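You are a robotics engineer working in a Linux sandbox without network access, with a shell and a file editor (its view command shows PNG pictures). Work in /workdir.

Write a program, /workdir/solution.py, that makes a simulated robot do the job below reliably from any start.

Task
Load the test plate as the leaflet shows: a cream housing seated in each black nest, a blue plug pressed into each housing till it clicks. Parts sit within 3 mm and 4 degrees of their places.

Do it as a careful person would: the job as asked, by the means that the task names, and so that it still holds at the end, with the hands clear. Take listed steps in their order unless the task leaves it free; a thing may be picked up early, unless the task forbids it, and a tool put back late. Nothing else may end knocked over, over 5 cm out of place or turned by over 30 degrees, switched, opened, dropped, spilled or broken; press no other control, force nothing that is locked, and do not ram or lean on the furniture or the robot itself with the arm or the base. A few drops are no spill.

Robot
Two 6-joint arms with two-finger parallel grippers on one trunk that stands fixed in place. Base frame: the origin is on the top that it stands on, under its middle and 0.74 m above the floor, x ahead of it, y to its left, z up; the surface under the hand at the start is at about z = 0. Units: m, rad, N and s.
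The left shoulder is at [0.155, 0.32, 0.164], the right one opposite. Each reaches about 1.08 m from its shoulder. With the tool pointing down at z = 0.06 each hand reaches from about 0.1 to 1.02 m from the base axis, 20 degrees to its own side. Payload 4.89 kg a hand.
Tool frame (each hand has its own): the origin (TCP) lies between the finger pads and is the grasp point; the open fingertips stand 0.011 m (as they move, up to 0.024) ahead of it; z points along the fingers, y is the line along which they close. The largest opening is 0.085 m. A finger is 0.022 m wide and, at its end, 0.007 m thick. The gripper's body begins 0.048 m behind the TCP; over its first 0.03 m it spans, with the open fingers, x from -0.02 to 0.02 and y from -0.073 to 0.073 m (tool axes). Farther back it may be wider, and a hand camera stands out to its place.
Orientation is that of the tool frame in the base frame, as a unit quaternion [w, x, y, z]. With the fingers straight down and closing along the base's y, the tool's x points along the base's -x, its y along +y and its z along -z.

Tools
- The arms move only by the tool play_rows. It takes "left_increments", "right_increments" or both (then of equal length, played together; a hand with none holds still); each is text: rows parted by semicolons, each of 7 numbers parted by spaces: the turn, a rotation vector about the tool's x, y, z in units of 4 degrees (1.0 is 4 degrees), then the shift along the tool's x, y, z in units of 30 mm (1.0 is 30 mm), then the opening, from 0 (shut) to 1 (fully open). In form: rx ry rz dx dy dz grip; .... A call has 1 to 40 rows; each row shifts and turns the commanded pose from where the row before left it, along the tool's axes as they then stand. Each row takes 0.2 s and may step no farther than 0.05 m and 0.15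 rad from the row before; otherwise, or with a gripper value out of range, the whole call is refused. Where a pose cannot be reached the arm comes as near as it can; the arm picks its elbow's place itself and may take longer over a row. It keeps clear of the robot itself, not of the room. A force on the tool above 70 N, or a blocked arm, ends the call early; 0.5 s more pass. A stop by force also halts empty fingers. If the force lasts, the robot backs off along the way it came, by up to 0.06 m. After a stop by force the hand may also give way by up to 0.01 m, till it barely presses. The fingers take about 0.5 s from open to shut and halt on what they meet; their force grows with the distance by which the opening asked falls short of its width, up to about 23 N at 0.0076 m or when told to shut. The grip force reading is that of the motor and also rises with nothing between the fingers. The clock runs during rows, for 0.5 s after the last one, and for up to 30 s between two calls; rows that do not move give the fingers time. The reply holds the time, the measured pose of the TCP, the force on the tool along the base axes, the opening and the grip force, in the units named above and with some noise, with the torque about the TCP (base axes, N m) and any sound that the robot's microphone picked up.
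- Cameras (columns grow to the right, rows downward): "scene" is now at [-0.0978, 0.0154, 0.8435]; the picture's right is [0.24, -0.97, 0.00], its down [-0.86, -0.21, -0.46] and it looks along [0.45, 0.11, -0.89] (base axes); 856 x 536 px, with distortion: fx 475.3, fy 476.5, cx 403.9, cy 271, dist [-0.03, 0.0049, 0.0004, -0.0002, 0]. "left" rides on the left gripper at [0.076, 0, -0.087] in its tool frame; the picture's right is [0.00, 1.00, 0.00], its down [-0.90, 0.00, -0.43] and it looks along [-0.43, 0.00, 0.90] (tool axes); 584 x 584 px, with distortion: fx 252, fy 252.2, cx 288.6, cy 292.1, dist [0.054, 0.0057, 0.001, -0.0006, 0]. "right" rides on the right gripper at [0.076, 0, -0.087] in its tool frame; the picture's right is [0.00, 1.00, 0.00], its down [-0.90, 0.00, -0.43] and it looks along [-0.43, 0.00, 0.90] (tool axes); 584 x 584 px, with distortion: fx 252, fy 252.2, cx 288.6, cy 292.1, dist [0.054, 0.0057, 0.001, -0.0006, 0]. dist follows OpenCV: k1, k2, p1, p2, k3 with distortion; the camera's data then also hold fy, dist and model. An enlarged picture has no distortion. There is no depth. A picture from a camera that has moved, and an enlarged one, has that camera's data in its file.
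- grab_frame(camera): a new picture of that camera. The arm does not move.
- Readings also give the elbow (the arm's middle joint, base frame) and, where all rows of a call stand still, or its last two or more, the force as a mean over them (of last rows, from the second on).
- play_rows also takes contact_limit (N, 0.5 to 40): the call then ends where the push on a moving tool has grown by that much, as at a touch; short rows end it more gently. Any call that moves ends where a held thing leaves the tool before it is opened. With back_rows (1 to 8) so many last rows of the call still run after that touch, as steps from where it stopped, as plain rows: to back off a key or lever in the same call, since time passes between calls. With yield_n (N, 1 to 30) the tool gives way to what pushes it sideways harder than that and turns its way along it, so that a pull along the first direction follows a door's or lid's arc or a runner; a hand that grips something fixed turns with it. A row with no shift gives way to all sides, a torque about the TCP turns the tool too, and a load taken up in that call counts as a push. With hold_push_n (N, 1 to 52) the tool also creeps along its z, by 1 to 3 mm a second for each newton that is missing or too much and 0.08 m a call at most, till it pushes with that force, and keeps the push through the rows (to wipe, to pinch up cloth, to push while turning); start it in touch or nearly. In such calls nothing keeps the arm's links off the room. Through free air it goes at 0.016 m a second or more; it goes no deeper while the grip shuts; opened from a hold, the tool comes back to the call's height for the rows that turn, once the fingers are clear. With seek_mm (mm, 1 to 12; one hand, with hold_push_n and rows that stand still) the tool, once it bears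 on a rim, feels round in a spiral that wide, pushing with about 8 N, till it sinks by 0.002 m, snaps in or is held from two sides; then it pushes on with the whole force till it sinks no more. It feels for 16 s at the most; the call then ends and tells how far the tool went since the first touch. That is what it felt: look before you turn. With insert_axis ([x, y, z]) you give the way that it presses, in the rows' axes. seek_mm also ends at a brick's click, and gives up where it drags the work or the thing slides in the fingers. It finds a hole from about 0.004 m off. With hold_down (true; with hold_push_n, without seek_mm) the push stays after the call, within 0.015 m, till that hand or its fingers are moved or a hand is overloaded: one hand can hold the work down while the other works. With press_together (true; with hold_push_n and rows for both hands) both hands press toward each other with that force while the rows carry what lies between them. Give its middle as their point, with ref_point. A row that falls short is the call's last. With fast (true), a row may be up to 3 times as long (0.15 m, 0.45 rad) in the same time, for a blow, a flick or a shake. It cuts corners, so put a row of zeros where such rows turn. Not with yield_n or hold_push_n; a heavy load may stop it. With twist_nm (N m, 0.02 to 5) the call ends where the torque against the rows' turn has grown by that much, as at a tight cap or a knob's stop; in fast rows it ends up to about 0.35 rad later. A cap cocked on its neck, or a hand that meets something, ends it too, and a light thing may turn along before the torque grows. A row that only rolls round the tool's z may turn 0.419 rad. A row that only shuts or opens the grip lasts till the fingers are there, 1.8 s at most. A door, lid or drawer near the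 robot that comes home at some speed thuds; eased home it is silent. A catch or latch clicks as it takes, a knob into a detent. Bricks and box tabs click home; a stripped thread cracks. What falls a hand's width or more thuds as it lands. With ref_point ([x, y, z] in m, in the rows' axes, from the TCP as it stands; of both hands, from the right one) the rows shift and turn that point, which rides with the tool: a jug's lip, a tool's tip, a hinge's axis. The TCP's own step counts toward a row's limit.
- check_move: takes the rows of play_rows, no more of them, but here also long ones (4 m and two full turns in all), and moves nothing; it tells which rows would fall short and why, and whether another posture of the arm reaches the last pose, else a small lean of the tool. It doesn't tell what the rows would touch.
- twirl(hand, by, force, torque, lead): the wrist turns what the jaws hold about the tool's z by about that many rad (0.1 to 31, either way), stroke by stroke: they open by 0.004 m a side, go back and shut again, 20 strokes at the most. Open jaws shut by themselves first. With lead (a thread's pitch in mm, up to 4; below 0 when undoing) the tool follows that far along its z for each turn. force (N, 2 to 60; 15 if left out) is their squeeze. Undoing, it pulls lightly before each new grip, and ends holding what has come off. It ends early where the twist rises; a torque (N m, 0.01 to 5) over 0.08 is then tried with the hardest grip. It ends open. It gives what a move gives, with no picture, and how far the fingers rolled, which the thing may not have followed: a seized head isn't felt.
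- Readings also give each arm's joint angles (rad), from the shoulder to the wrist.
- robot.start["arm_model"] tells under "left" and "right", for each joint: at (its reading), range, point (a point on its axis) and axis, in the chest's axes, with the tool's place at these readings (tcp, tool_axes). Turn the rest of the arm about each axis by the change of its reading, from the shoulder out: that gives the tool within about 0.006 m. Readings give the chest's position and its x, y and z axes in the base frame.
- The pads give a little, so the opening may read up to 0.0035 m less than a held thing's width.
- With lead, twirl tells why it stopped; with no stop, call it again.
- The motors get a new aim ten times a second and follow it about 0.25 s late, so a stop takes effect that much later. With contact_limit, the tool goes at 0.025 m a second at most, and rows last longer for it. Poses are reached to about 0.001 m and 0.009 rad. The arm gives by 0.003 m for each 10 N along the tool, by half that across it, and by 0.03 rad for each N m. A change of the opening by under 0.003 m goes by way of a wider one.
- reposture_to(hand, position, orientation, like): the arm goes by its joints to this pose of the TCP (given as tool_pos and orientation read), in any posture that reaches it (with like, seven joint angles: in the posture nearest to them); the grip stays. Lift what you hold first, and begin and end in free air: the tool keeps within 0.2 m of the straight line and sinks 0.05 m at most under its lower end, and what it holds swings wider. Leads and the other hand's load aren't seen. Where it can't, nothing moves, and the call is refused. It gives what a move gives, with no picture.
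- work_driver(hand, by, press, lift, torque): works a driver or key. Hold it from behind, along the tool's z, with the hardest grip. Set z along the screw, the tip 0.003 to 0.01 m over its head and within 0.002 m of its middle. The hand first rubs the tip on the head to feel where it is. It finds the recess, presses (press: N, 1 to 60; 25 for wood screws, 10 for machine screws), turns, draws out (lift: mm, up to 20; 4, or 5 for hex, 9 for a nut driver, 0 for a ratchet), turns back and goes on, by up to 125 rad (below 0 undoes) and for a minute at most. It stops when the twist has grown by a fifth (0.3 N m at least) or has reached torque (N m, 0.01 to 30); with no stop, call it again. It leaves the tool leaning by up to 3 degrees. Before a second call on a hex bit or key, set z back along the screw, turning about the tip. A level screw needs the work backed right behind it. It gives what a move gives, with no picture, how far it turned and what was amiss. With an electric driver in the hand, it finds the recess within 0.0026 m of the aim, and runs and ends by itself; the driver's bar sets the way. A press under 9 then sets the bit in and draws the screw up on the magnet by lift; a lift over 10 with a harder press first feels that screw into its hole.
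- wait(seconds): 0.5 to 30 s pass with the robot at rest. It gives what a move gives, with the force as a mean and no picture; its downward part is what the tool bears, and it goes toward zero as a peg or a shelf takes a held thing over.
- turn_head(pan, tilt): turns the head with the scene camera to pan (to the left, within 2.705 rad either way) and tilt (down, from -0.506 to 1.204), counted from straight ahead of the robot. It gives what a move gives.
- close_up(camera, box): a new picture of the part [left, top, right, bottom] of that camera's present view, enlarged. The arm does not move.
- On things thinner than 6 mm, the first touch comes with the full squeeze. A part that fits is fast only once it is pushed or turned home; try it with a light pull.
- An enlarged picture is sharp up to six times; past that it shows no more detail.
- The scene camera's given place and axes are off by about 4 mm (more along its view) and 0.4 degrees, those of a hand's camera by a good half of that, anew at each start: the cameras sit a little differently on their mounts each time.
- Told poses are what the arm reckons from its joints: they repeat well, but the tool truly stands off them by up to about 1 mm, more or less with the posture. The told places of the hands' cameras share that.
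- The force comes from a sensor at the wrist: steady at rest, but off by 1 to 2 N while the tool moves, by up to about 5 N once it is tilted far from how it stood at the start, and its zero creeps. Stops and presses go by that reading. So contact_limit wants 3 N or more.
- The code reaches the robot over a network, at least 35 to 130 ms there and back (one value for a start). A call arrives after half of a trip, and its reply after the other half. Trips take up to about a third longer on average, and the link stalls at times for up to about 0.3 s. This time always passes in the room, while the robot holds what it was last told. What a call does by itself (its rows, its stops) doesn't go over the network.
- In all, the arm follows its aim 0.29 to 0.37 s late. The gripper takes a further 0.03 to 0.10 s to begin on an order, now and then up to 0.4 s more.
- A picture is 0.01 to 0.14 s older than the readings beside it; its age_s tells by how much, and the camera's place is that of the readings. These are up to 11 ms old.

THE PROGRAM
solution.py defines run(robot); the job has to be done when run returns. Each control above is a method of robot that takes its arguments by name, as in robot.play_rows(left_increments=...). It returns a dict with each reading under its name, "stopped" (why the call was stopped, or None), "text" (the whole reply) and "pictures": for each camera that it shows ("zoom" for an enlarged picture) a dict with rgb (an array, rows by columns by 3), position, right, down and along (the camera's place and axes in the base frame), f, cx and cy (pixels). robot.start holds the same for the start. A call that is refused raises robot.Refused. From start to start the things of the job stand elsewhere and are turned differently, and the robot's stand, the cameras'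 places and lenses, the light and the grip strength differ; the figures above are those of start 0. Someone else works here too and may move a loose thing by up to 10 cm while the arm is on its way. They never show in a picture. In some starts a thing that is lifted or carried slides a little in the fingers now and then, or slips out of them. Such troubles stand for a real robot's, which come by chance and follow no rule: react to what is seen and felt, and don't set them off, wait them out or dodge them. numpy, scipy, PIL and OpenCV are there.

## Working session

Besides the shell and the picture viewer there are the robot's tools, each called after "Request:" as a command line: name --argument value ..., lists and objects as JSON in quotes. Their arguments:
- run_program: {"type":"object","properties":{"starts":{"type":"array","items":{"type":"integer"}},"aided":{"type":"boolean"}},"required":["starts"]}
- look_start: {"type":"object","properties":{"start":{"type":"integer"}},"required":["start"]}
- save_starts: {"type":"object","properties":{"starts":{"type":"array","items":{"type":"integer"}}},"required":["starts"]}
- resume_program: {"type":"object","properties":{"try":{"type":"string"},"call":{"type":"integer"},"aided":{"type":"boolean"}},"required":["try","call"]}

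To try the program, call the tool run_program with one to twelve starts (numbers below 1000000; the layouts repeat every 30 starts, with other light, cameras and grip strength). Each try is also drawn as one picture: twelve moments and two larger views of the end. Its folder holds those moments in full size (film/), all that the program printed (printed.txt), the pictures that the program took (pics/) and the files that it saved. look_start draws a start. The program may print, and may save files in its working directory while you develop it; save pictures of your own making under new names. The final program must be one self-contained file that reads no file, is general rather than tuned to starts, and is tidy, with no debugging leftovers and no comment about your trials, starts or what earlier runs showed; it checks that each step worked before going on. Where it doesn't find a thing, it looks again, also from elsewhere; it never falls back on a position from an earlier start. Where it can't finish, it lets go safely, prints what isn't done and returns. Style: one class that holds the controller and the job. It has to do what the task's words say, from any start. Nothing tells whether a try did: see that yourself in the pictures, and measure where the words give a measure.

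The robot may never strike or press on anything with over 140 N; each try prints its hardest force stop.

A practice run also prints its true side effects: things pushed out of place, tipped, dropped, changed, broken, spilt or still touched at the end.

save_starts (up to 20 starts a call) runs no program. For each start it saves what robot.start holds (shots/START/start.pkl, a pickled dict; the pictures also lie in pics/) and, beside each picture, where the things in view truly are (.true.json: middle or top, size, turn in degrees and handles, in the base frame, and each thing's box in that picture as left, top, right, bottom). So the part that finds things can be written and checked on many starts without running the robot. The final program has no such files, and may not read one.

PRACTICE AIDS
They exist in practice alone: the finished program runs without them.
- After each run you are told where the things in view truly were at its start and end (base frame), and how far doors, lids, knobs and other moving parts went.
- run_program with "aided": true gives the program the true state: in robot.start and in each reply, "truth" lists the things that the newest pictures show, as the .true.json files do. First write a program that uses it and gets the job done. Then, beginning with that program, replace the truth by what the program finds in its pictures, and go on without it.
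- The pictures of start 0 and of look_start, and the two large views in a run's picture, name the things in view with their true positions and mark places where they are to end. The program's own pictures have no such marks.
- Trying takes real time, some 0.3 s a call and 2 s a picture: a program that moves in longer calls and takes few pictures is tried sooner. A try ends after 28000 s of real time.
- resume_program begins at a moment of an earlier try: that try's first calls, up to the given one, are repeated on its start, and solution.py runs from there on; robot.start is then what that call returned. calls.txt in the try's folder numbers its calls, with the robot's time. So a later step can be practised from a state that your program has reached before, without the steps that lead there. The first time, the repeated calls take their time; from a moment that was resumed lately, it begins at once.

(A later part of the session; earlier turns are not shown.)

```bash
cd /workdir; cat dev/p9_job.py | head -420
```

```text
# ---------------------------------------------------------------- the job

UNSEEN_ROOM = [solid([[(0.4, -2, 0), (2, 2, 0.28)], [(0.66, -2, 0), (2, 2, 2)], [(-2, -2, 0), (2, -0.59, 2)]])]
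LEVELS = (0, 0.012, 0.031, 0.062, 0.093)
TOUCH = 6
ROUGH = 6 * MM
LEAST_WORTH = 0.18
GOOD_WORTH = 0.4
AWKWARD = 2.4
NO_WAY = 5.0


class PlateLoader:
    """Finds the plate and the parts, seats three housings and presses a plug into each."""

    def __init__(self, robot):
        self.robot, self.reading = robot, robot.start
        self.random = np.random.default_rng(0)
        self.grip = {hand: 1.0 for hand in SIDE}
        self.mats, self.mounts = {}, {}
        self.fixtures = UNSEEN_ROOM
        self.scenery = []
        self.plate = self.bare = self.allowed = self.last_seen = None
        self.parts = []
        self.held = None
        self.spare = 0.0
        self.clicked = False

    # ------------------------------------------------------------ moving

    def tool(self, hand):
        w, x, y, z = self.reading[hand + "_orientation"]
        return pose(Rotation.from_quat([x, y, z, w]).as_matrix(), self.reading[hand + "_tool_pos"])

    def joints(self, hand):
        return solve(hand, self.tool(hand))[0]

    def postures(self):
        return {hand: self.joints(hand) for hand in SIDE}

    def opening(self, hand):
        return self.reading[hand + "_opening"]

    def play(self, hand, poses, **guards):
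        """Takes the tool through the poses. False if a touch that the guards ask for ends the move."""
        for first in range(0, len(poses), 39):
            stretch = np.array([self.tool(hand), *poses[first:first + 39], poses[:first + 39][-1]])
            steps = inverse(stretch[:-1]) @ stretch[1:]
            rows = np.c_[rotation_of(steps) / (4 * DEGREE), steps[:, :3, 3] / 0.03, [self.grip[hand]] * len(steps)]
            text = "; ".join(" ".join(f"{value:.5f}" for value in row) for row in rows)
            self.reading = self.robot.play_rows(**{hand + "_increments": text}, **guards)
            stopped = self.reading["stopped"]
            self.clicked |= "snap" in self.reading["text"]
            if self.held and self.is_lost():
                raise RuntimeError(f"the {self.held.part.kind.name} has slipped out")
            if stopped and (not guards or "its limit" in stopped or "blocked" in stopped):
                raise RuntimeError(stopped)
            if stopped:
                return False
        return True

    def is_lost(self):
        return (self.opening(self.held.hand) < self.held.width - 8 * MM
                or "left the tool" in (self.reading["stopped"] or ""))

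    def line(self, hand, goal, step=0.02, **guards):
        return self.play(hand, straight(self.tool(hand), goal, step), **guards)

    def set_grip(self, hand, opening):
        if self.grip[hand] != opening / WIDEST:
            self.grip[hand] = opening / WIDEST
            self.play(hand, [self.tool(hand)])

    def room(self, *without):
        """All that an arm must keep off, apart from the bench and the other arm."""
        without += (self.held.part,) if self.held else ()
        return TRUNK + self.fixtures + obstacles_of(
            [part for part in self.parts if all(part is not other for other in without)])

    def travel(self, hand, goal):
        """Takes the arm to a posture by a free way; a part is carried low and gently."""
        balls = gripper_balls(self.opening(hand))
        loaded = self.held and self.held.hand == hand
        if loaded:
            balls = np.vstack([balls, carried(self.held.part.kind.balls, self.held.pose)])
        obstacles = self.room() + [floor(0.025)] + arm_rods(OTHER[hand], self.joints(OTHER[hand]), self.spare)
        way = route(hand, self.joints(hand), goal, lambda joints: clearance(hand, joints, balls, obstacles),
                    12 if loaded else -1.5, self.random)
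        if way is None:
            raise RuntimeError(f"no free way for the {hand} arm")
        step, poses = 0.025 if loaded else 0.04, []
        for start, end in zip(way, way[1:]):
            fine = forward(hand, [start, *sweep(start, end, 0.004)])[0]
            distance, angle = apart(fine[:-1], fine[1:])
            run = np.cumsum(np.maximum(distance / step, angle / 0.13))
            marks = np.searchsorted(run, np.linspace(0, run[-1], int(run[-1]) + 2)[1:-1])
            poses += [*fine[marks + 1], fine[-1], fine[-1]]
        self.play(hand, poses)
        if apart(self.tool(hand), poses[-1])[0] > 0.015:
            self.spare = min(self.spare + 0.01, 0.03)
            raise RuntimeError(f"the {hand} arm fell short")

    def park(self, hand, posture):
        if np.abs(self.joints(hand) - posture).max() > 0.03:
            self.travel(hand, posture)

    def make_way(self, hand, postures):
        """Parks the other arm; where this hand's arm hinders that, it rises first."""
        other = OTHER[hand]
        try:
            self.park(other, postures[other])
        except RuntimeError:
            self.park(hand, hanging(hand, self.joints(hand)[0], 0.27, 0.62))
            self.park(other, postures[other])

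    def back_off(self, hand, distance):
        """Draws the open hand back along its own axis, as far as it is free to."""
        poses = straight(self.tool(hand), self.tool(hand) @ shift(z=-distance), 0.015)
        gaps = clearance(hand, solve(hand, poses), gripper_balls(self.opening(hand)), TRUNK + self.fixtures)
        count = np.argmax(np.r_[gaps, -1] < min(gaps[0], 0) - MM)
        self.play(hand, poses[:count])

    # ------------------------------------------------------------ looking

    def view_of(self, camera, picture):
        view = make_view(picture, self.mats.get(camera, MAT))
        if camera in SIDE:
            tool = self.tool(camera)
            mount = self.mounts.setdefault(camera, Record(eye=place(inverse(tool), view.eye), agreement=0.6))
            if mount.agreement < 0.78 and self.opening(camera) > WIDEST - MM:
                self.mounts[camera] = max(mount, find_mount(view, tool), key=lambda mount: mount.agreement)
            view.eye = place(tool, self.mounts[camera].eye)
        return masked(view, [points for hand in SIDE for points in robot_solids(hand, self.tool(hand), self.opening(hand))])

    def look(self, camera):
        self.reading = self.robot.wait(seconds=0.5)
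        picture = self.robot.grab_frame(camera=camera)["pictures"][camera]
        mat = mat_colour(picture["rgb"])
        if mat is not None:
            self.mats[camera] = mat
        return self.view_of(camera, picture)

    def zoom(self, camera, view, points):
        """An enlarged view of some points in the camera's present view."""
        pixels, _ = project(view, points)
        box = np.clip([pixels.min(0) - 12, pixels.max(0) + 12], 0, view.clear.shape[::-1])
        return self.view_of(camera, self.robot.close_up(camera=camera, box=box.astype(int).ravel().tolist())["pictures"]["zoom"])

    def face(self, point, eyes=()):
        """Brings a hand's camera near a point, away from earlier eyes. Gives that hand, or None."""
        look = plan_look(point, eyes, self.room() + [floor(0.06)], self.postures(), self.random)
        if look is None:
            return None
        self.make_way(look.hand, look.postures)
        self.set_grip(look.hand, WIDEST)
        self.travel(look.hand, look.postures[look.hand])
        return look.hand

    def look_at(self, point, eyes=()):
        """A list with the view of a point from near, or an empty one where no camera gets there."""
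        camera = self.face(point, eyes)
        return [self.look(camera)] if camera else []

    def things(self, without=None):
        """All that is known to show in the pictures, as convex solids with their colours."""
        return self.scenery + [(points, part.kind.colour) for part in self.parts if part is not without
                               for points in solids_of(part.kind.model, part.pose)]

    def clear_for(self, view, part, colour="none"):
        """The view without all that stands before a part, and without the other things of a colour."""
        return uncovered(among(view, self.things(part)), middle_of(part), colour)

    def look_round(self):
        """First views of the bench. The left shoulder keeps still: it is low enough to hit a housing."""
        for hand in SIDE:
            self.line(hand, shift(z=max(0.4 - self.tool(hand)[2, 3], 0)) @ self.tool(hand), 0.04)
        self.travel("right", hanging("right", 0, 0.3, 0.62))
        swing, views = self.joints("left")[0], []
        for hand, posture in (("left", hanging("left", swing, 0.4, 0.42, 2.9)),
                              ("left", hanging("left", swing, 0.27, 0.62, -QUARTER))):
            self.travel(hand, posture)
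            views.append(self.look(hand))
        views.append(self.look("scene"))
        self.travel("left", hanging("left", swing, 0.27, 0.62))
        for T in (shift(0.4, 0, 0.42) @ turn(z=2.6), shift(0.27, 0.1, 0.33)):
            self.travel("right", solve("right", T @ DOWN)[0])
            views.append(self.look("right"))
        return views

    def map_bench(self, views):
        """Finds the plate, the leaflet and the bare mat. True if the plate shows clearly."""
        self.plate, agreement = find_plate(views)
        leaflet, _ = find_leaflet(views, self.plate)
        mat = np.max([colour_on(BENCH, view, "mat")[0] for view in views], 0) > 0.8
        mat = ndimage.binary_opening(mat, np.ones((3, 3))) & (BENCH[..., 1] > self.plate[1, 3] - 0.42)
        if not mat.any():
            return False
        low, high = np.percentile(BENCH[mat], [0.2, 99.8], axis=0)
        self.allowed = ((BENCH > low - 0.01) & (BENCH < high + 0.01)).all(2)
        self.bare = mat & (BENCH[..., 1] > self.plate[1, 3] - 0.34)
        self.fixtures = fixtures_of(self.plate, leaflet, max(high[0] - 0.02, self.plate[0, 3] + 0.3))
        self.scenery = [(solids_of(BOARD, leaflet)[0], "cream blue")]
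        self.scenery += [(upright, "") for upright in solids_of(PLATE, self.plate)[4::4]]
        self.last_seen = self.plate[:3, 3]
        return agreement > 0.4

    def missing(self):
        return [kind for kind in (HOUSINGS, PLUGS) if sum(part.kind is kind for part in self.parts) < 3]

    def is_over_plate(self, spot):
        x, y, _ = place(inverse(self.plate), spot)
        return -0.15 < x < 0.09 and abs(y) < 0.19

    def levels_at(self, spot):
        """The heights on which a part may lie near a spot: the bench, the plate, a nest or a seated housing."""
        piled = any(part.nest is not None and length((middle_of(part) - spot)[:2]) < 0.09 for part in self.parts)
        return LEVELS[:5 if piled else 3 if self.is_over_plate(spot) else 1]

    def unknown_spots(self, kind, views):
        """Where the views show a kind's colour that no known thing accounts for, the clearest first."""
        views = [masked(view, [points for points, _ in self.things()]) for view in views]
        return sorted([(spot, score) for level in LEVELS for spot, score in likely_spots(kind, views, self.allowed, level)
                       if level in self.levels_at(spot)], key=lambda pair: -pair[1])

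    def find_parts(self, views, puzzles=None):
        """Adds the parts that the views show and that aren't known yet.

        With a list of puzzles, a part may lie any way up; the list gathers the spots tried for that.
        """
        for kind in self.missing():
            tried = []
            while kind in self.missing() and len(tried) < (8 if puzzles is None else 3):
                spot, score = next((pair for pair in self.unknown_spots(kind, views)
                                    if not count_near(pair[0], tried, 0.8 * kind.reach + 0.01)), (None, 0))
                if spot is None:
                    break
                tried.append(spot)
                views, levels = [among(view, self.things()) for view in views], self.levels_at(spot)
                found = identify(kind, kind.rests, spot, levels, views, kind.reach, UP if puzzles is None else None)
                if puzzles is not None and found[1] < GOOD_WORTH and score > 0.45 and count_near(spot, puzzles, 0.07) < 3:
                    puzzles.append(spot)
                    found = better(found, identify(kind, kind.tumbles, spot, levels, views, kind.reach))
                balls = carried(kind.balls, found[0])
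                if found[1] > LEAST_WORTH and room_gaps(balls[:, :3], 0.3 * balls[:, 3], obstacles_of(self.parts)).min() > 0:
                    self.parts.append(new_part(kind, found[0], ROUGH))

    def survey(self):
        views = self.look_round()
        self.map_bench(views)
        self.find_parts(views)
        for _ in range(3):
            views += self.look_at(place(self.plate, (0.03, 0, 0.03)))
            if self.map_bench(views):
                return
        raise RuntimeError("the plate can't be made out")

    def search_parts(self):
        """Looks over the bench, outward from where a part was last seen, till all six are known."""
        if self.last_seen is None:
            return
        spots = [self.plate[:3, 3] + (x, y, 0) for x in (-0.27, -0.05, 0.14) for y in (-0.3, -0.1, 0.1, 0.3)]
        views, puzzles = [], []
        for spot in [self.last_seen, *sorted(spots, key=lambda spot: length(spot - self.last_seen))]:
            if self.missing():
                spot = (*spot[:2], 0.08 if HOUSINGS in self.missing() else 0.02)
                views = views[-1:] or self.look_at(spot)
                views += self.look_at(spot, [view.eye for view in views])
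                if views:
                    self.find_parts(views, puzzles)
        self.last_seen = None

    def lose(self, part):
        """Forgets a part, which may have fallen and may have knocked others."""
        self.parts = [other for other in self.parts if other is not part]
        self.last_seen = part.pose[:3, 3]
        for other in self.parts:
            if part.kind is HOUSINGS and length((other.pose - part.pose)[:2, 3]) < 0.2:
                other.margin = ROUGH

    def locate(self, part, view, reaches, enough):
        """The part's pose in a view: as it was thought to lie, else any way up within the reaches."""
        kind, views, spot = part.kind, [among(view, self.things(part))], middle_of(part)
        found, levels = refit(kind, part.pose, views), self.levels_at(spot)
        for reach in reaches:
            if found[1] < enough:
                found = better(found, identify(kind, kind.rests, spot, levels, views, reach, part.pose[:3, 2]))
        if found[1] < enough / 2:
            found = better(found, identify(kind, kind.tumbles, spot, levels, views, reaches[0]))
        if found[1] < LEAST_WORTH:
            self.lose(part)
            raise RuntimeError(f"the {kind.name} isn't where it was")
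        return spun_like(found[0], part.pose) if kind is PLUGS else found[0]

    def settle_plug(self, plug, view):
        """A plug's size tells its distance only roughly: slides it along the line of sight onto what it lies on."""
        if angle_between(plug.pose[:3, 2], UP) < 4 * DEGREE:
            plug.pose = spun_like(shift(*plug.pose[:3, 3]), plug.pose)
        lowest, middle = place(plug.pose, PLUG.points)[:, 2].min(), middle_of(plug)
        down = (middle - view.eye) / (view.eye - middle)[2]
        falls = [lowest - top for top in PLATE_TOPS
                 if plate_top(place(inverse(self.plate), middle + down * (lowest - top))) == top]
        fall = min(falls, key=abs, default=0)
        plug.pose = shift(*down * (fall - MM if fall < 0.013 else 5 * MM)) @ plug.pose

    def find_again(self, part, camera):
        """Measures a part anew from near, unless it is hidden; it may have been moved or may have toppled."""
        view = self.look(camera)
        if shown_share(part.kind.model, part.pose, self.clear_for(view, part)) < 0.3:
            return
        part.pose, part.margin = self.locate(part, view, (part.kind.reach, 0.11), GOOD_WORTH), MM
        if part.kind is HOUSINGS:
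            part.pose, _ = polish(HOUSING, part.pose, self.clear_for(view, part), LOOSE, part.pose)
        else:
            close = self.zoom(camera, view, place(part.pose, 2 * PLUG.points - PLUG.middle))
            part.pose = self.locate(part, close, (0.008,), 0.7)
            self.settle_plug(part, close)

    def look_over(self, parts):
        """Looks from near at the parts that are only roughly known. False if there was none."""
        rough = [part for part in parts if part.margin == ROUGH]
        for part in rough:
            part.margin = MM
            camera = self.face(middle_of(part))
            if camera and (part.nest is None or not self.is_in_place(part, self.look(camera))):
                self.find_again(part, camera)
                self.claim(part)
        return bool(rough)

    def claim(self, part):
        """Counts a part as placed if it is found sitting in an open place; a plug must have clicked there."""
        for kind, nest in self.open_places():
            distance, angle = apart(spun_like(part.pose, self.place_of(kind, nest)) if kind is PLUGS else part.pose,
                                    self.place_of(kind, nest))
            if kind is part.kind and distance < kind.leeway and angle < 5 * DEGREE and (kind is HOUSINGS or part.clicked):
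                part.nest = nest

    # ------------------------------------------------------------ choosing

    def loose(self, kind=None):
        return [part for part in self.parts if part.nest is None and (kind is None or part.kind is kind)]

    def home(self, kind, nest):
        return next((part for part in self.parts if part.kind is kind and part.nest == nest), None)

    def open_places(self):
        """The places still to fill, in the leaflet's order: (kind of part, nest)."""
        return [(kind, nest) for kind in (HOUSINGS, PLUGS) for nest in range(3) if not self.home(kind, nest)]

    def place_of(self, kind, nest):
        housing = self.home(HOUSINGS, nest)
        seat = housing.pose if housing else self.plate @ SEATS[nest]
        return seat @ PORT if kind is PLUGS else seat

    def in_the_way(self, kind, nest):
        """The loose parts that lie where a part is to go."""
        balls = carried(kind.balls, self.place_of(kind, nest))
        return [part for part in self.loose() if room_gaps(balls[:, :3], balls[:, 3], obstacles_of([part])).min() < 2 * MM]

    def moves_now(self, part, goals, hands=SIDE):
        return plan_moves(part, goals, self.room(part), self.postures(), hands)

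    def moves_later(self, part, nests):
        """Ways to bring a part to its next place once some more nests are loaded."""
        waiting = [self.place_of(kind, nest) for kind, nest in self.open_places()
                   if kind is part.kind and not (kind is HOUSINGS and nest in nests)]
        done = [other for other in self.parts if other.nest is not None]
        done += [new_part(HOUSINGS, self.place_of(HOUSINGS, nest), 1.5 * MM) for nest in nests]
        postures = self.postures()
        for hand, nest in itertools.product(SIDE, nests):
            over = solve(hand, shift(z=0.1) @ self.place_of(HOUSINGS, nest) @ DOWN)[0]
            postures[hand] = postures[hand] if np.isnan(over).any() else over
        return plan_moves(part, waiting[:1] if part.kind is HOUSINGS else waiting[-1:],
                          TRUNK + self.fixtures + obstacles_of(done), postures)

    def free_stands(self, part, stands):
        """Poses on bare mat, clear of all things and of the low shoulders, the nearest to the plate first."""
        spare = ndimage.distance_transform_edt(self.bare) * CELL
        spots = BENCH[::5, ::5][spare[::5, ::5] > 0.03]
        spots = spots[np.min([length((spots - shoulder_of(hand))[:, :2]) for hand in SIDE], 0) > 0.29]
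        room, poses = self.room(part), [part.pose]
        for spot in spots[np.argsort(length(spots - self.plate[:3, 3]))]:
            for T in shift(*spot) @ stands:
                balls = carried(part.kind.balls, T)
                cells = (balls[:, 1::-1] - BENCH[0, 0, 1::-1]).T / CELL
                if (all(length(T[:3, 3] - other[:3, 3]) > 0.07 or apart(T, other)[1] > 0.1 for other in poses)
                        and (ndimage.map_coordinates(spare, cells, order=0) > balls[:, 3] + 0.008).all()
                        and room_gaps(balls[:, :3], balls[:, 3], room).min() > 0.025):
                    poses.append(T)
        return poses[1:101]

    def plan_setting_down(self, part):
        """A move that stands a part where it can be taken at any time, or that leads on to a better stand."""
        kind, nests = part.kind, [nest for kind, nest in self.open_places() if kind is HOUSINGS]
        upright = angle_between(part.pose[:3, 2], UP) < 0.3
        moves = self.moves_now(part, self.free_stands(part, kind.stands[0]))
        for move in moves[:25]:
            onward = self.moves_later(new_part(kind, move.goal), nests if kind is PLUGS else nests[:-1])
            if onward and onward[0].cost < AWKWARD - 0.6:
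                return move
        if upright or moves:
            return None if upright else moves[0]
        for rank in range(1, len(kind.stands)):
            for move in self.moves_now(part, self.free_stands(part, kind.stands[rank]))[:40:2]:
                there = new_part(kind, move.goal)
                if plan_moves(there, shift(*middle_of(there)[:2]) @ np.vstack(kind.stands[:rank]),
                              self.room(part), self.postures()):
                    return move
        return None

    def plan_clearing(self, part):
        """A move that takes away a neighbour which shuts a part in; a housing with its plug stays."""
        goals = self.free_stands(part, np.vstack(part.kind.stands))[::5]
        if part.margin == ROUGH or self.moves_now(part, goals):
            return None
        for other in self.parts:
            movable = other.nest is None or not self.home(PLUGS, other.nest)
            if (other is not part and movable and other.handled < 4 and length(middle_of(other) - middle_of(part)) < 0.16
                    and plan_moves(part, goals, self.room(part, other), self.postures())):
                nest, other.nest = other.nest, None
                move = self.plan_setting_down(other)
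```

```bash
cd /workdir; sed -n 420,700p dev/p9_job.py
```

```text
                move = self.plan_setting_down(other)
                if move:
                    return move
                other.nest = nest
        return None

    def next_housing(self, nest):
        """The best move that fills a nest, and the parts that it would shut in or that hinder it."""
        blocking = self.in_the_way(HOUSINGS, nest)
        best, least, hindered = None, np.inf, blocking or self.loose(HOUSINGS)
        for part in self.loose(HOUSINGS):
            if any(other is not part for other in blocking):
                continue
            for move in self.moves_now(part, [self.place_of(HOUSINGS, nest)])[:1]:
                others = [other for other in self.loose() if other is not part]
                later = [min([later.cost for later in self.moves_later(other, [nest])] + [NO_WAY]) for other in others]
                if move.cost + sum(later) < least:
                    best, least, move.nest = move, move.cost + sum(later), nest
                    hindered = [other for other, cost in zip(others, later) if cost > AWKWARD]
        return best, hindered

    def next_plug(self, nests):
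        """The first move of the best sharing out of the plugs among the nests, and the plugs left without one."""
        plugs, moves = self.loose(PLUGS), {}
        costs = np.full((len(nests), len(plugs)), NO_WAY)
        for (row, nest), (column, plug) in itertools.product(enumerate(nests), enumerate(plugs)):
            if all(other is plug for other in self.in_the_way(PLUGS, nest)):
                for move in self.moves_now(plug, [self.place_of(PLUGS, nest)])[:1]:
                    moves[row, column], costs[row, column], move.nest = move, min(move.cost, NO_WAY - 1), nest
        chosen = [moves[pair] for pair in zip(*linear_sum_assignment(costs)) if pair in moves]
        return next(iter(chosen), None), [plug for plug in plugs if all(move.part is not plug for move in chosen)]

    def choose_move(self):
        """The next move: it fills the next place, unless a loose part has to be brought to a better stand first."""
        kinds, nests = zip(*self.open_places())
        best, hindered = self.next_housing(nests[0]) if kinds[0] is HOUSINGS else self.next_plug(nests)
        for plan in (self.plan_setting_down, self.plan_clearing):
            for part in sorted(hindered, key=lambda part: part.handled):
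                move = plan(part) if part.handled < (3 if best else 7) else None
                if move:
                    return move
        return best

    # ------------------------------------------------------------ handling

    def approach(self, move):
        """Brings the open hand over the part and measures it; gives the move for where it truly lies."""
        part, hand, grasps = move.part, move.hand, move.part.kind.grasps
        for _ in range(4):
            self.make_way(hand, move.postures)
            self.set_grip(hand, grasps.opening[move.first])
            self.travel(hand, solve(hand, part.pose @ grasps.tool[move.first] @ shift(z=-part.kind.hover))[0])
            expected = part.pose
            self.find_again(part, hand)
            moves = plan_moves(part, [move.goal], self.room(part), self.postures(), [hand], move.first)
            if not moves or (move.nest is None and apart(part.pose, expected)[1] > 0.5):
                break
            moves[0].nest, move = move.nest, moves[0]
            hover = part.pose @ grasps.tool[move.first] @ shift(z=-part.kind.hover)
            distance, angle = apart(self.tool(hand), hover)
            if distance < 0.02 and angle < 0.2 and np.abs(self.joints(OTHER[hand]) - move.postures[OTHER[hand]]).max() < 0.03:
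                self.set_grip(hand, grasps.opening[move.first])
                self.line(hand, hover)
                return move
        raise RuntimeError(f"the {part.kind.name} can't be taken as planned")

    def pick(self, move):
        part, hand, grasps = move.part, move.hand, move.part.kind.grasps
        grasp = part.pose @ grasps.tool[move.first]
        free = self.line(hand, grasp, 0.01, contact_limit=TOUCH)
        if apart(self.tool(hand), grasp)[0] > 5 * MM:
            raise RuntimeError(f"the hand doesn't get down to the {part.kind.name}")
        if not free:
            self.line(hand, self.tool(hand) @ shift(z=-2 * MM))
        self.set_grip(hand, 0)
        if abs(self.opening(hand) + MM - grasps.width[move.first]) > 0.07 * grasps.width[move.first] + 2 * MM:
            raise RuntimeError(f"the {part.kind.name} isn't held as it should be")
        self.held = Record(hand=hand, part=part, pose=inverse(grasps.tool[move.second]), width=self.opening(hand),
                           opening=grasps.opening[move.first], origin=self.tool(hand), lift=move.lift)
        self.play(hand, straight(self.tool(hand), shift(z=0.025) @ grasp, 0.01)
                  + straight(shift(z=0.025) @ grasp, move.lift, 0.015))

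    def measure_held(self, view, needed=True):
        """Measures how the part sits in the fingers; it can slide and tip between the pads."""
        held, kind, tool = self.held, self.held.part.kind, self.tool(self.held.hand)
        held.part.pose = start = tool @ held.pose
        T, agreement = fit_in_hand(kind, start, self.clear_for(view, held.part, kind.colour), tool)
        if agreement > 0.5:
            held.part.pose = spun_like(T, start) if kind is PLUGS else T
            held.pose = inverse(tool) @ held.part.pose
        elif needed:
            raise RuntimeError(f"the {kind.name} can't be made out in the hand")

    def measure_plate(self, view):
        """Measures the plate anew, so that the arm's small error is the same for part and nest."""
        view = masked(view, [points for part in self.parts for points in solids_of(part.kind.model, part.pose)])
        T, agreement = fit(PLATE, self.plate, [view], LEVEL, (6, 4, 3, 2, 2, 1.5))
        if agreement < 0.3 or apart(T, self.plate)[0] > 8 * MM:
            raise RuntimeError("the plate can't be made out")
        self.plate = T
        self.fixtures[0] = solid(PLATE.boxes, T)

    def bring(self, T, step, **guards):
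        """Moves the held part straight to a pose."""
        return self.line(self.held.hand, T @ inverse(self.held.pose), step, **guards)

    def ease(self, T):
        """Moves the held part to a pose through what should be free air; at a touch it goes back."""
        outset = self.tool(self.held.hand)
        if not self.bring(T, 0.01, contact_limit=TOUCH):
            self.line(self.held.hand, outset, 0.01)
            raise RuntimeError(f"the {self.held.part.kind.name} has met something")

    def height_over(self, T):
        return (self.tool(self.held.hand) @ self.held.pose)[2, 3] - T[2, 3]

    def seat_housing(self, nest, view):
        hand = self.held.hand
        self.measure_held(view)
        self.measure_plate(view)
        seat = self.place_of(HOUSINGS, nest)
        self.ease(shift(z=0.04) @ seat @ shift(x=6 * MM))
        for x, y in ((0.5, 0), (0.5, 0), (2, 0), (0.5, 1.5), (0.5, -1.5), (-0.7, 0)):
            aim = seat @ shift(x * MM, y * MM)
            self.ease(shift(z=0.016) @ aim @ shift(x=1.5 * MM))
            self.bring(shift(z=-5 * MM) @ aim, 0.003, contact_limit=TOUCH)
            if self.height_over(seat) < 2.5 * MM:
                return
            self.line(hand, shift(z=0.01) @ self.tool(hand))
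            self.measure_held(self.look(hand))
        raise RuntimeError("the housing doesn't go into its nest")

    def press_plug(self, nest, view):
        hand, plug, housing = self.held.hand, self.held.part, self.home(HOUSINGS, nest)
        plug.pose = self.tool(hand) @ self.held.pose
        if not self.is_in_place(housing, view):
            raise RuntimeError("the housing has left its place")
        close = self.zoom(hand, view, np.vstack([place(T, 1.5 * PLUG.points) for T in (plug.pose, housing.pose @ PORT)]))
        self.measure_held(close)
        housing.pose, _ = fit(HOUSING, housing.pose, [self.clear_for(close, housing, HOUSINGS.colour)],
                              (1e-4, 1e-4, 0.003, 0.002, 0.002, 1e-5), (2, 1.5, 1, 1))
        port = spun_like(housing.pose @ PORT, plug.pose)
        self.ease(shift(z=0.03) @ port)
        self.ease(shift(z=0.013) @ port)
        self.clicked = False
        self.bring(shift(z=-8 * MM) @ port, 0.002, contact_limit=16)
        if not self.clicked:
            axis = (self.tool(hand)[:3, :3].T @ -port[:3, 2]).round(4).tolist()
            self.play(hand, [self.tool(hand)] * 8, hold_push_n=20, seek_mm=4, insert_axis=axis)
        if not self.clicked:
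            raise RuntimeError("the plug hasn't clicked")
        plug.clicked = True

    def is_in_place(self, part, view):
        """Measures a part against its place; one that is off counts as loose again."""
        self.measure_plate(view)
        aim = self.plate @ SEATS[part.nest] if part.kind is HOUSINGS else self.place_of(PLUGS, part.nest)
        view = self.clear_for(view, part, part.kind.colour)
        part.pose, agreement = fit(part.kind.model, aim, [view], (1e-4, 1e-4, 0.03, 0.005, 0.005, 1e-5), FINE)
        distance, angle = apart(part.pose, aim)
        if (agreement < 0.33 or coloured_share(part.kind, part.pose, view) < part.kind.cover
                or distance > part.kind.leeway or angle > 4 * DEGREE):
            part.nest, part.margin = None, ROUGH
        return part.nest is not None

    def let_go(self):
        held, self.held = self.held, None
        held.part.pose, held.part.margin = self.tool(held.hand) @ held.pose, MM
        held.part.handled += 1
        self.set_grip(held.hand, held.opening)
        self.back_off(held.hand, held.part.kind.hover)

    def put(self, move):
        part, hand = move.part, move.hand
        self.travel(hand, solve(hand, move.hover)[0])
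        view = self.look(hand)
        if move.nest is None:
            self.measure_held(view, needed=False)
            goal = spun_like(move.goal, part.pose) if part.kind is PLUGS else move.goal
            self.ease(shift(z=0.012) @ goal)
            self.bring(shift(z=-6 * MM) @ goal, 0.003, contact_limit=4)
        elif part.kind is HOUSINGS:
            self.seat_housing(move.nest, view)
        else:
            self.press_plug(move.nest, view)
        self.let_go()
        part.nest, part.doubts = move.nest, dict.fromkeys(SIDE, 0.0)
        if move.nest is None:
            self.find_again(part, hand)
        elif not self.is_in_place(part, self.look(hand)):
            raise RuntimeError(f"the {part.kind.name} hasn't stayed in its place")

    def distrust(self, move):
        """Makes a failed grasp and those like it dearer."""
        tools = move.part.kind.grasps.tool
        distance, angle = apart(tools, tools[move.first])
        move.part.doubts[move.hand] += 0.5 * ramp(angle + 20 * distance, 0.9, 0) + 0.2 * self.random.random(len(tools))

    def recover(self, hand):
        """After a setback: a part still held goes back to where it was, and the hand comes clear."""
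        if self.held and not self.is_lost():
            if self.tool(hand)[2, 3] > 0.06:
                self.line(hand, shift(z=0.025) @ self.tool(hand), 0.01, contact_limit=TOUCH)
            self.travel(hand, solve(hand, self.held.lift)[0])
            self.line(hand, shift(z=0.025) @ self.held.origin)
            self.line(hand, shift(z=-3 * MM) @ self.held.origin, 0.004, contact_limit=4)
            self.let_go()
            return
        if self.held:
            self.held.part.pose = self.tool(hand) @ self.held.pose
            self.lose(self.held.part)
            self.held = None
        self.set_grip(hand, min(max(self.opening(hand) + 0.025, self.grip[hand] * WIDEST), WIDEST))
        if self.tool(hand)[2, 3] < 0.24:
            self.back_off(hand, 0.24 - self.tool(hand)[2, 3])

    def next_move(self):
        """The next move, or None where there is none even after closer looks and further searches."""
        for _ in range(3):
            self.search_parts()
            on_plate = [part for part in self.parts if self.is_over_plate(middle_of(part))]
            self.look_over([part for part in on_plate if part.nest is None] or on_plate)
            move = self.choose_move()
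            if move or not (self.look_over(self.parts) or self.missing()):
                return move
            self.last_seen = self.plate[:3, 3]
        return None

    def load(self):
        """Fills the places one by one; after a setback it tries again, rather with another grasp."""
        for _ in range(30):
            move = None
            try:
                move = self.next_move() if self.open_places() else None
                if move is None:
                    return
                move = self.approach(move)
                self.pick(move)
                self.put(move)
            except (RuntimeError, self.robot.Refused) as setback:
                print("setback:", setback)
                if move:
                    self.distrust(move)
                    self.recover(move.hand)

    def stand_clear(self):
        """Sets down what is still held, right where it is, and raises both arms."""
        if self.held:
            self.line(self.held.hand, shift(z=-0.3) @ self.tool(self.held.hand), 0.005, contact_limit=4)
            self.let_go()
        for hand in SIDE:
            self.park(hand, parkings(hand, self.joints(hand)[0], self.room())[0])

    def work(self):
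        for stages in ((self.survey, self.load), (self.stand_clear,)):
            try:
                for stage in stages:
                    stage()
            except (RuntimeError, ValueError, self.robot.Refused) as trouble:
                print("can't go on:", trouble)
        for kind, nest in self.open_places():
            print(f"not done: no {kind.name} in nest {nest + 1}")


def run(robot):
    PlateLoader(robot).work()
```

```bash
cd /workdir; cat dev/p6_kind.py dev/p7_plan.py; cat dev/rp.py
```

```text
# ---------------------------------------------------------------- the two kinds of part

QUARTER = np.pi / 2
ON_SIDE = [turn(x=QUARTER), turn(x=-QUARTER)]


def pinch(point, frame, width, cost, spare=27.0, inset=8.0, aside=0.0):
    """A grasp along the frame's -z, closing along its y, on a point inset from the fingertips (mm)."""
    tool = shift(*np.multiply(point, MM)) @ frame @ DOWN @ shift(aside * MM, 0, inset * MM - fingertip(width * MM))
    return Record(tool=tool, width=width * MM, opening=min((width + spare) * MM, WIDEST), cost=cost)


def fits_round(grasp, model):
    """Whether the gripper has room round the part, both open and shut."""
    def gap(opening):
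        balls = gripper_balls(opening)
        return room_gaps(place(grasp.tool, balls[:, :3]), balls[:, 3], [solid(model.boxes)]).min()
    return gap(grasp.opening) > 2 * MM and gap(grasp.width) > -2.5 * MM


def housing_grasps():
    """Across the flat sides from any way round, and on the slab under the tube for one on its side.

    For narrow places there are grasps from above all along the housing, with the hand only just open.
    """
    sides = [(6, 42), (-8, 42), (20, 42), (6, 52), (-12, 54), (30, 52), (36, 40), (10, 26), (-35, 26), (-50, 26)]
    for pitch, flip in itertools.product(np.arange(24) * 15 * DEGREE, (0, np.pi)):
        frame = turn(y=pitch) @ turn(z=flip)
        across = [pinch((x, 0, z), frame, 51, np.hypot(x - 6, z - 42) / 60) for x, z in sides]
        along = [pinch((x, 0, 23.5), turn(x=QUARTER) @ frame, 18.5, 0.5, 9, 2) for x in range(-36, -61, -4)]
        yield from [grasp for grasp in across if fits_round(grasp, HOUSING)][:3]
        yield from [grasp for grasp in along if fits_round(grasp, HOUSING)][:1]
    for x, flip in itertools.product(np.arange(-58, 67, 4), (0, np.pi)):
        z, width = (33, 51) if x < -20 else (48, 51) if x < 48 else (80, 30 if x < 56 else 26)
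        grasp = pinch((x, 0, z), turn(z=flip), width, 0.6 + abs(x - 6) / 60, 12)
        if fits_round(grasp, HOUSING):
            yield grasp


def plug_grasps():
    """On the knob with the pads above the flange; for one that has toppled on the rim, end to end or aslant."""
    for pitch in np.arange(-5, 6) * 11 * DEGREE:
        aside = 8 * np.sin(pitch)
        inset = (7.5 - (11 - abs(aside)) * abs(np.sin(pitch))) / np.cos(pitch)
        yield pinch((0, 0, 20.5), turn(y=pitch), 18, 0, 27, inset, aside)
    for pitch in np.arange(4, 21) * 15 * DEGREE:
        yield pinch((0, 0, 8.75), turn(y=pitch), 29, 0.5, 20, 4)
    for side in ON_SIDE:
        yield pinch((0, 0, 13), side, 26, 0.6, 20, 5)
    for side, pitch in itertools.product((1, -1), np.arange(12) * 30 * DEGREE):
        yield pinch((0, 0, 12.2), turn(x=side * QUARTER / 2) @ turn(y=pitch), 30, 1.2, 16, 6)


def carried(balls, T):
    return np.c_[place(T, balls[:, :3]), balls[:, 3]]


def grasp_table(grasps, balls, spins):
    """The grasps as tables, repeated for each spin about z that leaves the part the same."""
    grasps = [Record(**{**vars(grasp), "tool": turn(z=spin * 2 * np.pi / spins) @ grasp.tool})
              for spin, grasp in itertools.product(range(spins), grasps)]
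    return Record(
        spins=spins, **{name: np.array([vars(grasp)[name] for grasp in grasps]) for name in vars(grasps[0])},
        open=np.array([gripper_balls(grasp.opening) for grasp in grasps]),
        shut=np.array([gripper_balls(grasp.width) for grasp in grasps]),
        loaded=np.array([np.vstack([gripper_balls(grasp.width), carried(balls, inverse(grasp.tool))])
                         for grasp in grasps]))


def tipped(*degrees):
    return [turn(y=angle * DEGREE) for angle in degrees]


def every_way_up(count):
    """Turns that bring evenly spread sides of a thing to the top."""
    return [turn(y=np.arccos(1 - (2 * k + 1) / count)) @ turn(z=2.4 * k) for k in range(count)]


HOUSING_BALLS = np.array(block((-50, -17, 17, 50), (0,), (25, 52, 80))) @ np.eye(3, 4) * MM + (0, 0, 0, 0.026)
PLUG_BALLS = np.array([(0, 0, 13, 15)]) * MM

# rests: how a part may lie on level ground; tumbles: how else it may lie, leaning on something.
# stands: how it may be put down on the bench, the most useful first.
HOUSINGS = Record(
    name="housing", model=HOUSING, colour="cream", core=0.035, reach=0.047, hover=0.1, backing=0.015, leeway=4.5 * MM,
    cover=0.7, balls=HOUSING_BALLS,
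    boxes=np.array([[(-70.5, -26, 0), (46, 26, 67)], [(-73.5, -19, 51), (-27, 19, 89.5)],
                    [(-27, -14.5, 66), (10, 14.5, 80.6)], [(11.3, -15, 66), (47, 15, 86)],
                    [(46, -18, 11), (73.5, 18, 67)], [(46, -13, 66), (73.5, 13, 93)],
                    [(38, 6, 85), (53, 12, 104.5)]]) * MM,
    grasps=grasp_table(housing_grasps(), HOUSING_BALLS, 1),
    rests=lying(HOUSING, 24, *tipped(0, 90, -90, 180), *ON_SIDE), tumbles=lying(HOUSING, 18, *every_way_up(100)),
    stands=[lying(HOUSING, 8, *turns) for turns in (tipped(0, -10.5), tipped(90), ON_SIDE)])
PLUGS = Record(
    name="plug", model=PLUG, colour="blue", core=0.012, reach=0.02, hover=0.08, backing=0.0, leeway=6 * MM,
    cover=0.5, balls=PLUG_BALLS, boxes=PLUG.boxes, grasps=grasp_table(plug_grasps(), PLUG_BALLS, 16),
    rests=lying(PLUG, 1, *tipped(0, 180)) + lying(PLUG, 16, *tipped(57, 110)),
    tumbles=lying(PLUG, 16, *tipped(25, 45, 70, 90, 125, 150)),
    stands=[lying(PLUG, 8 if tilt else 1, *tipped(tilt)) for tilt in (0, 57, 110, 135)])

# Where a housing sits on the plate, and a plug in its housing.
SEATS = [shift(-19.5 * MM, y * MM, 31 * MM) @ turn(z=np.pi) for y in NEST_Y]
PORT = shift(-4.9 * MM, 0, 72.5 * MM)


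# ---------------------------------------------------------------- planning

def floor(height):
    return solid([[(-2, -2, -1), (2, 2, height)]])


def obstacles_of(parts):
    return [solid(part.kind.boxes, part.pose, part.margin) for part in parts]


def new_part(kind, T, margin=0.0):
    """margin: how far off the pose may be; doubts: added to the cost of grasps that have failed."""
    return Record(kind=kind, pose=T, margin=margin, nest=None, clicked=False, handled=0,
                  doubts=dict.fromkeys(SIDE, 0.0))


def middle_of(part):
    return place(part.pose, part.kind.model.middle)


def fixtures_of(plate, leaflet, wall):
    """The plate, the leaflet, the walls ahead and to the right, and the next work place with its own leaflet."""
    border = plate[1, 3] - 0.38
    return [solid(PLATE.boxes, plate),
            solid([[(-0.004, -0.22, 0), (0.01, 0.22, 0.308)]], leaflet @ turn(y=np.arctan2(150, 264)), 0.004),
            solid([[(wall, -2, 0), (2, 2, 2)], [(-2, -2, 0), (2, border - 0.73, 2)],
                   [(plate[0, 3] - 0.14, -2, 0), (2, border, 0.14)], [(wall - 0.25, -2, 0), (2, border, 0.28)]])]


def parkings(hand, swing, obstacles):
    """Upright postures out of the other arm's way: as the arm stands, then swung to either side."""
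    low, high = free_swings(hand, swing, obstacles)
    others = np.clip([-0.8, -1.6, 0.6, 2.4], min(low + 0.04, swing), max(high - 0.04, swing))
    return [hanging(hand, s, 0.27, 0.62) for s in [swing, *(s for s in dict.fromkeys(others) if abs(s - swing) > 0.1)]]


def access(hand, kind, T, obstacles, swings, wanted=True):
    """What each wanted grasp costs this arm on a part at T (infinite where it fails), with its postures.

    The open hand has to get in and out along its own axis, and the part has to come up, either
    straight or back along the hand.
    """
    grasps = kind.grasps
    tools = T @ grasps.tool
    lean = angle_between(tools[:, :3, 2], -UP)

    def tested(cost, poses, balls, room):
        alive = np.flatnonzero(np.isfinite(cost))
        joints, cost = solve(hand, poses[alive]), cost.copy()
        joints[(joints[:, 0] < swings[0]) | (joints[:, 0] > swings[1])] = np.nan
        gaps = clearance(hand, joints, balls[alive], room)
        cost[alive] += np.where(gaps > 2 * MM, 0.1 * ramp(gaps, 0.025, 0) ** 2, np.inf)
        return cost

    joints = np.nan_to_num(solve(hand, tools))
    strain = np.maximum(0.25 - np.minimum(joints - JOINT_LOW, JOINT_HIGH - joints), 0).sum(1)
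    cost = np.where(wanted & (lean < 63 * DEGREE), 1.2 * lean ** 2 + 0.4 * lean + 2 * strain, np.inf)
    cost = tested(cost, tools, grasps.shut, obstacles + [floor(0)])
    cost = tested(cost, tools, grasps.shut[:, -1:], [solid(kind.boxes, T)])
    for back in np.linspace(0, kind.hover, 4):
        cost = tested(cost, tools @ shift(z=-back), grasps.open, obstacles + [floor(0)])
    cost = tested(cost, shift(z=0.025) @ tools, grasps.shut, obstacles)
    raised = shift(z=0.025) @ T @ shift(x=kind.backing) @ grasps.tool
    lifts = np.array([shift(z=0.03) @ raised, raised @ shift(z=-0.04), shift(z=0.11) @ tools])
    costs = np.array([tested(cost + 0.1 * number, lift, grasps.loaded, obstacles + [floor(0.02)])
                      for number, lift in enumerate(lifts)])
    return Record(cost=costs.min(0), joints=joints, lifts=lifts[costs.argmin(0), np.arange(len(tools))])


def plan_look(point, eyes, obstacles, postures, random):
    """A posture from which a hand's camera sees a point from near, and a parking for the other arm.

    It keeps away from the eyes: the places from which the point has been seen before.
    """
    target = np.array([0.04, 0, 0.22])
    sight = np.linspace(CAMERA[:3, 3], target, 12)[4:8]
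    balls = np.vstack([gripper_balls(WIDEST), np.c_[sight, [0.01] * len(sight)]])
    eighths = np.arange(8) * np.pi / 4
    tools = np.array([shift(*point) @ turn(z=way) @ turn(y=lean) @ turn(z=roll) @ DOWN @ shift(*-target)
                      for lean in (0.1, 0.35, 0.65) for way in eighths for roll in eighths])
    looks = []
    for hand, other in OTHER.items():
        joints = solve(hand, tools)
        low, high = free_swings(hand, postures[hand][0], obstacles)
        joints[(joints[:, 0] < low) | (joints[:, 0] > high)] = np.nan
        costs = angle_between(tools[:, :3, 2], -UP) + 0.15 * length(joints - postures[hand])
        costs += 0.3 * random.random(len(costs))
        for eye in eyes:
            costs += ramp(length((tools @ CAMERA)[:, :3, 3] - eye), 0.15, 0)
        for parking in parkings(other, postures[other][0], obstacles):
            free = np.flatnonzero(clearance(hand, joints, balls, obstacles + arm_rods(other, parking)) > 0.015)
            if len(free):
                best = free[costs[free].argmin()]
                looks.append(Record(hand=hand, cost=costs[best], postures={hand: joints[best], other: parking}))
                break
    return min(looks, key=lambda look: look.cost, default=None)


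def plan_moves(part, goals, obstacles, postures, hands=SIDE, favoured=-1):
    """Ways to bring a part to one of the goal poses, the cheapest first.

    The obstacles leave the part out; postures tells how both arms stand. A plug may be taken at
    one spin and left at another. The favoured grasp is kept unless another is much better.
    """
    kind, moves = part.kind, []
    own = obstacles_of([part])
    eyes = (part.pose @ kind.grasps.tool @ shift(z=-kind.hover) @ CAMERA)[:, :3, 3]
    hidden_there = room_gaps(np.linspace(eyes, middle_of(part), 14)[:-1], 6 * MM, obstacles).min(0) < 0
    liking = kind.grasps.cost + 0.4 * hidden_there - 0.25 * (np.arange(len(eyes)) == favoured)

    def by_spin(table):
        return table.reshape(kind.grasps.spins, -1, *table.shape[1:])

    for hand in hands:
        other, present = OTHER[hand], postures[hand]
        before, after = (free_swings(hand, present[0], room) for room in (obstacles + own, obstacles))
        for number, parking in enumerate(parkings(other, postures[other][0], obstacles + own)):
            room = obstacles + arm_rods(other, parking)
            take = access(hand, kind, part.pose, room, before)
            outset = by_spin(take.cost + liking + part.doubts[hand] + 0.05 * length(take.joints - present))
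            wanted = np.tile(np.isfinite(outset).any(0), kind.grasps.spins)
            for goal in goals if wanted.any() else []:
                leave = access(hand, kind, goal, room, after, wanted)
                costs = outset[:, None] + by_spin(leave.cost) + 0.15 * (number > 0)
                costs += 0.08 * length(by_spin(take.joints)[:, None] - by_spin(leave.joints))
                *spins, grasp = np.unravel_index(costs.argmin(), costs.shape)
                first, second = np.multiply(spins, costs.shape[2]) + grasp
                if np.isfinite(costs.min()):
                    moves.append(Record(
                        part=part, goal=goal, nest=None, hand=hand, cost=costs.min(), first=first, second=second,
                        lift=take.lifts[first], hover=leave.lifts[second],
                        postures={hand: leave.joints[second], other: parking}))
            if any(move.hand == hand and move.cost < 0.9 for move in moves):
                break
    return sorted(moves, key=lambda move: move.cost)


# offline helpers: load a tap, rebuild views, draw overlays
import sys,pickle,glob
sys.path.insert(0,'/workdir/dev')
exec(open('/workdir/dev/final.py').read())
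from sheet import sheet
def load(run):
    d=glob.glob(f'/workdir/runs/{run}*')[0];return pickle.load(open(d+'/tap.pkl','rb'))
def decode(r):
    r=dict(r)
    if r.get('pictures'): r['pictures']={c:{**p,'rgb':cv2.imdecode(p['rgb'],1)} for c,p in r['pictures'].items()}
    return r
def tool_of(r,h):
    w,x,y,z=r[h+'_orientation'];return pose(Rotation.from_quat([x,y,z,w]).as_matrix(),r[h+'_tool_pos'])
def state(L,i):
    while 'left_tool_pos' not in L[i][2]: i-=1
    return L[i][2]
def campose(p): return pose(Rotation.from_matrix(np.c_[p['right'],p['down'],p['along']]).as_matrix(),p['position'])
_M={}
def mount(L,h):
    if (id(L),h) not in _M:
        I=[i for i,(n,a,r) in enumerate(L[:24]) if n=='start' or (n=='grab_frame' and a['camera']==h)][:3]
        m=max((find_mount(make_view(decode(L[i][2])['pictures'][h],MAT),tool_of(state(L,i),h)) for i in I),key=lambda m:m.agreement);m.L=L;_M[id(L),h]=m
    return _M[id(L),h]
def view_at(L,i):
    name,args,r=L[i];r=decode(r);cam=args['camera'];pic=r['pictures']['zoom' if name=='close_up' else cam]
    j=i
    while L[j][0]!='grab_frame': j-=1
    mat=mat_colour(decode(L[j][2])['pictures'][cam]['rgb']);st=state(L,i)
    v=make_view(pic,MAT if mat is None else mat)
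    st=dict(st)
    if cam in SIDE:
        v.eye=place(tool_of(st,cam),mount(L,cam).eye)
    v=masked(v,[p for h in SIDE for p in robot_solids(h,tool_of(st,h),st[h+'_opening'])]);v.rgb=pic['rgb'];v.cam=cam
    v.tool=tool_of(st,cam) if cam in SIDE else None
    tr=r.get('truth') or [];v.truth=tr.get('things',[]) if isinstance(tr,dict) else tr
    return v
def hpose(t): return shift(*t['centre'])@turn(z=t['yaw']*DEGREE)@turn(y=-t['tilt']*DEGREE)@shift(*-HOUSING.middle)
def overlay(v,items,scale=2,crop=None,dim=True):
    im=cv2.resize(v.rgb,None,fx=scale,fy=scale,interpolation=cv2.INTER_CUBIC)
    if dim: im=(im*(0.6+0.4*cv2.resize(v.clear,None,fx=scale,fy=scale))[...,None]).astype(np.uint8)
    for model,T,col in items:
        p,_=visible_edges(model,T,v,False)
        for q in project(v,p)[0]: cv2.circle(im,tuple(np.int32((q+.5)*scale*8-4)),8,col,-1,cv2.LINE_AA,3)
    if crop is not None:
        px=project(v,crop)[0];a=np.maximum(px.min(0)-25,0)*scale;b=(px.max(0)+25)*scale;im=im[int(a[1]):int(b[1]),int(a[0]):int(b[0])]
    return im
def mm(v): return np.round(np.asarray(v)*1000,1).tolist()
```

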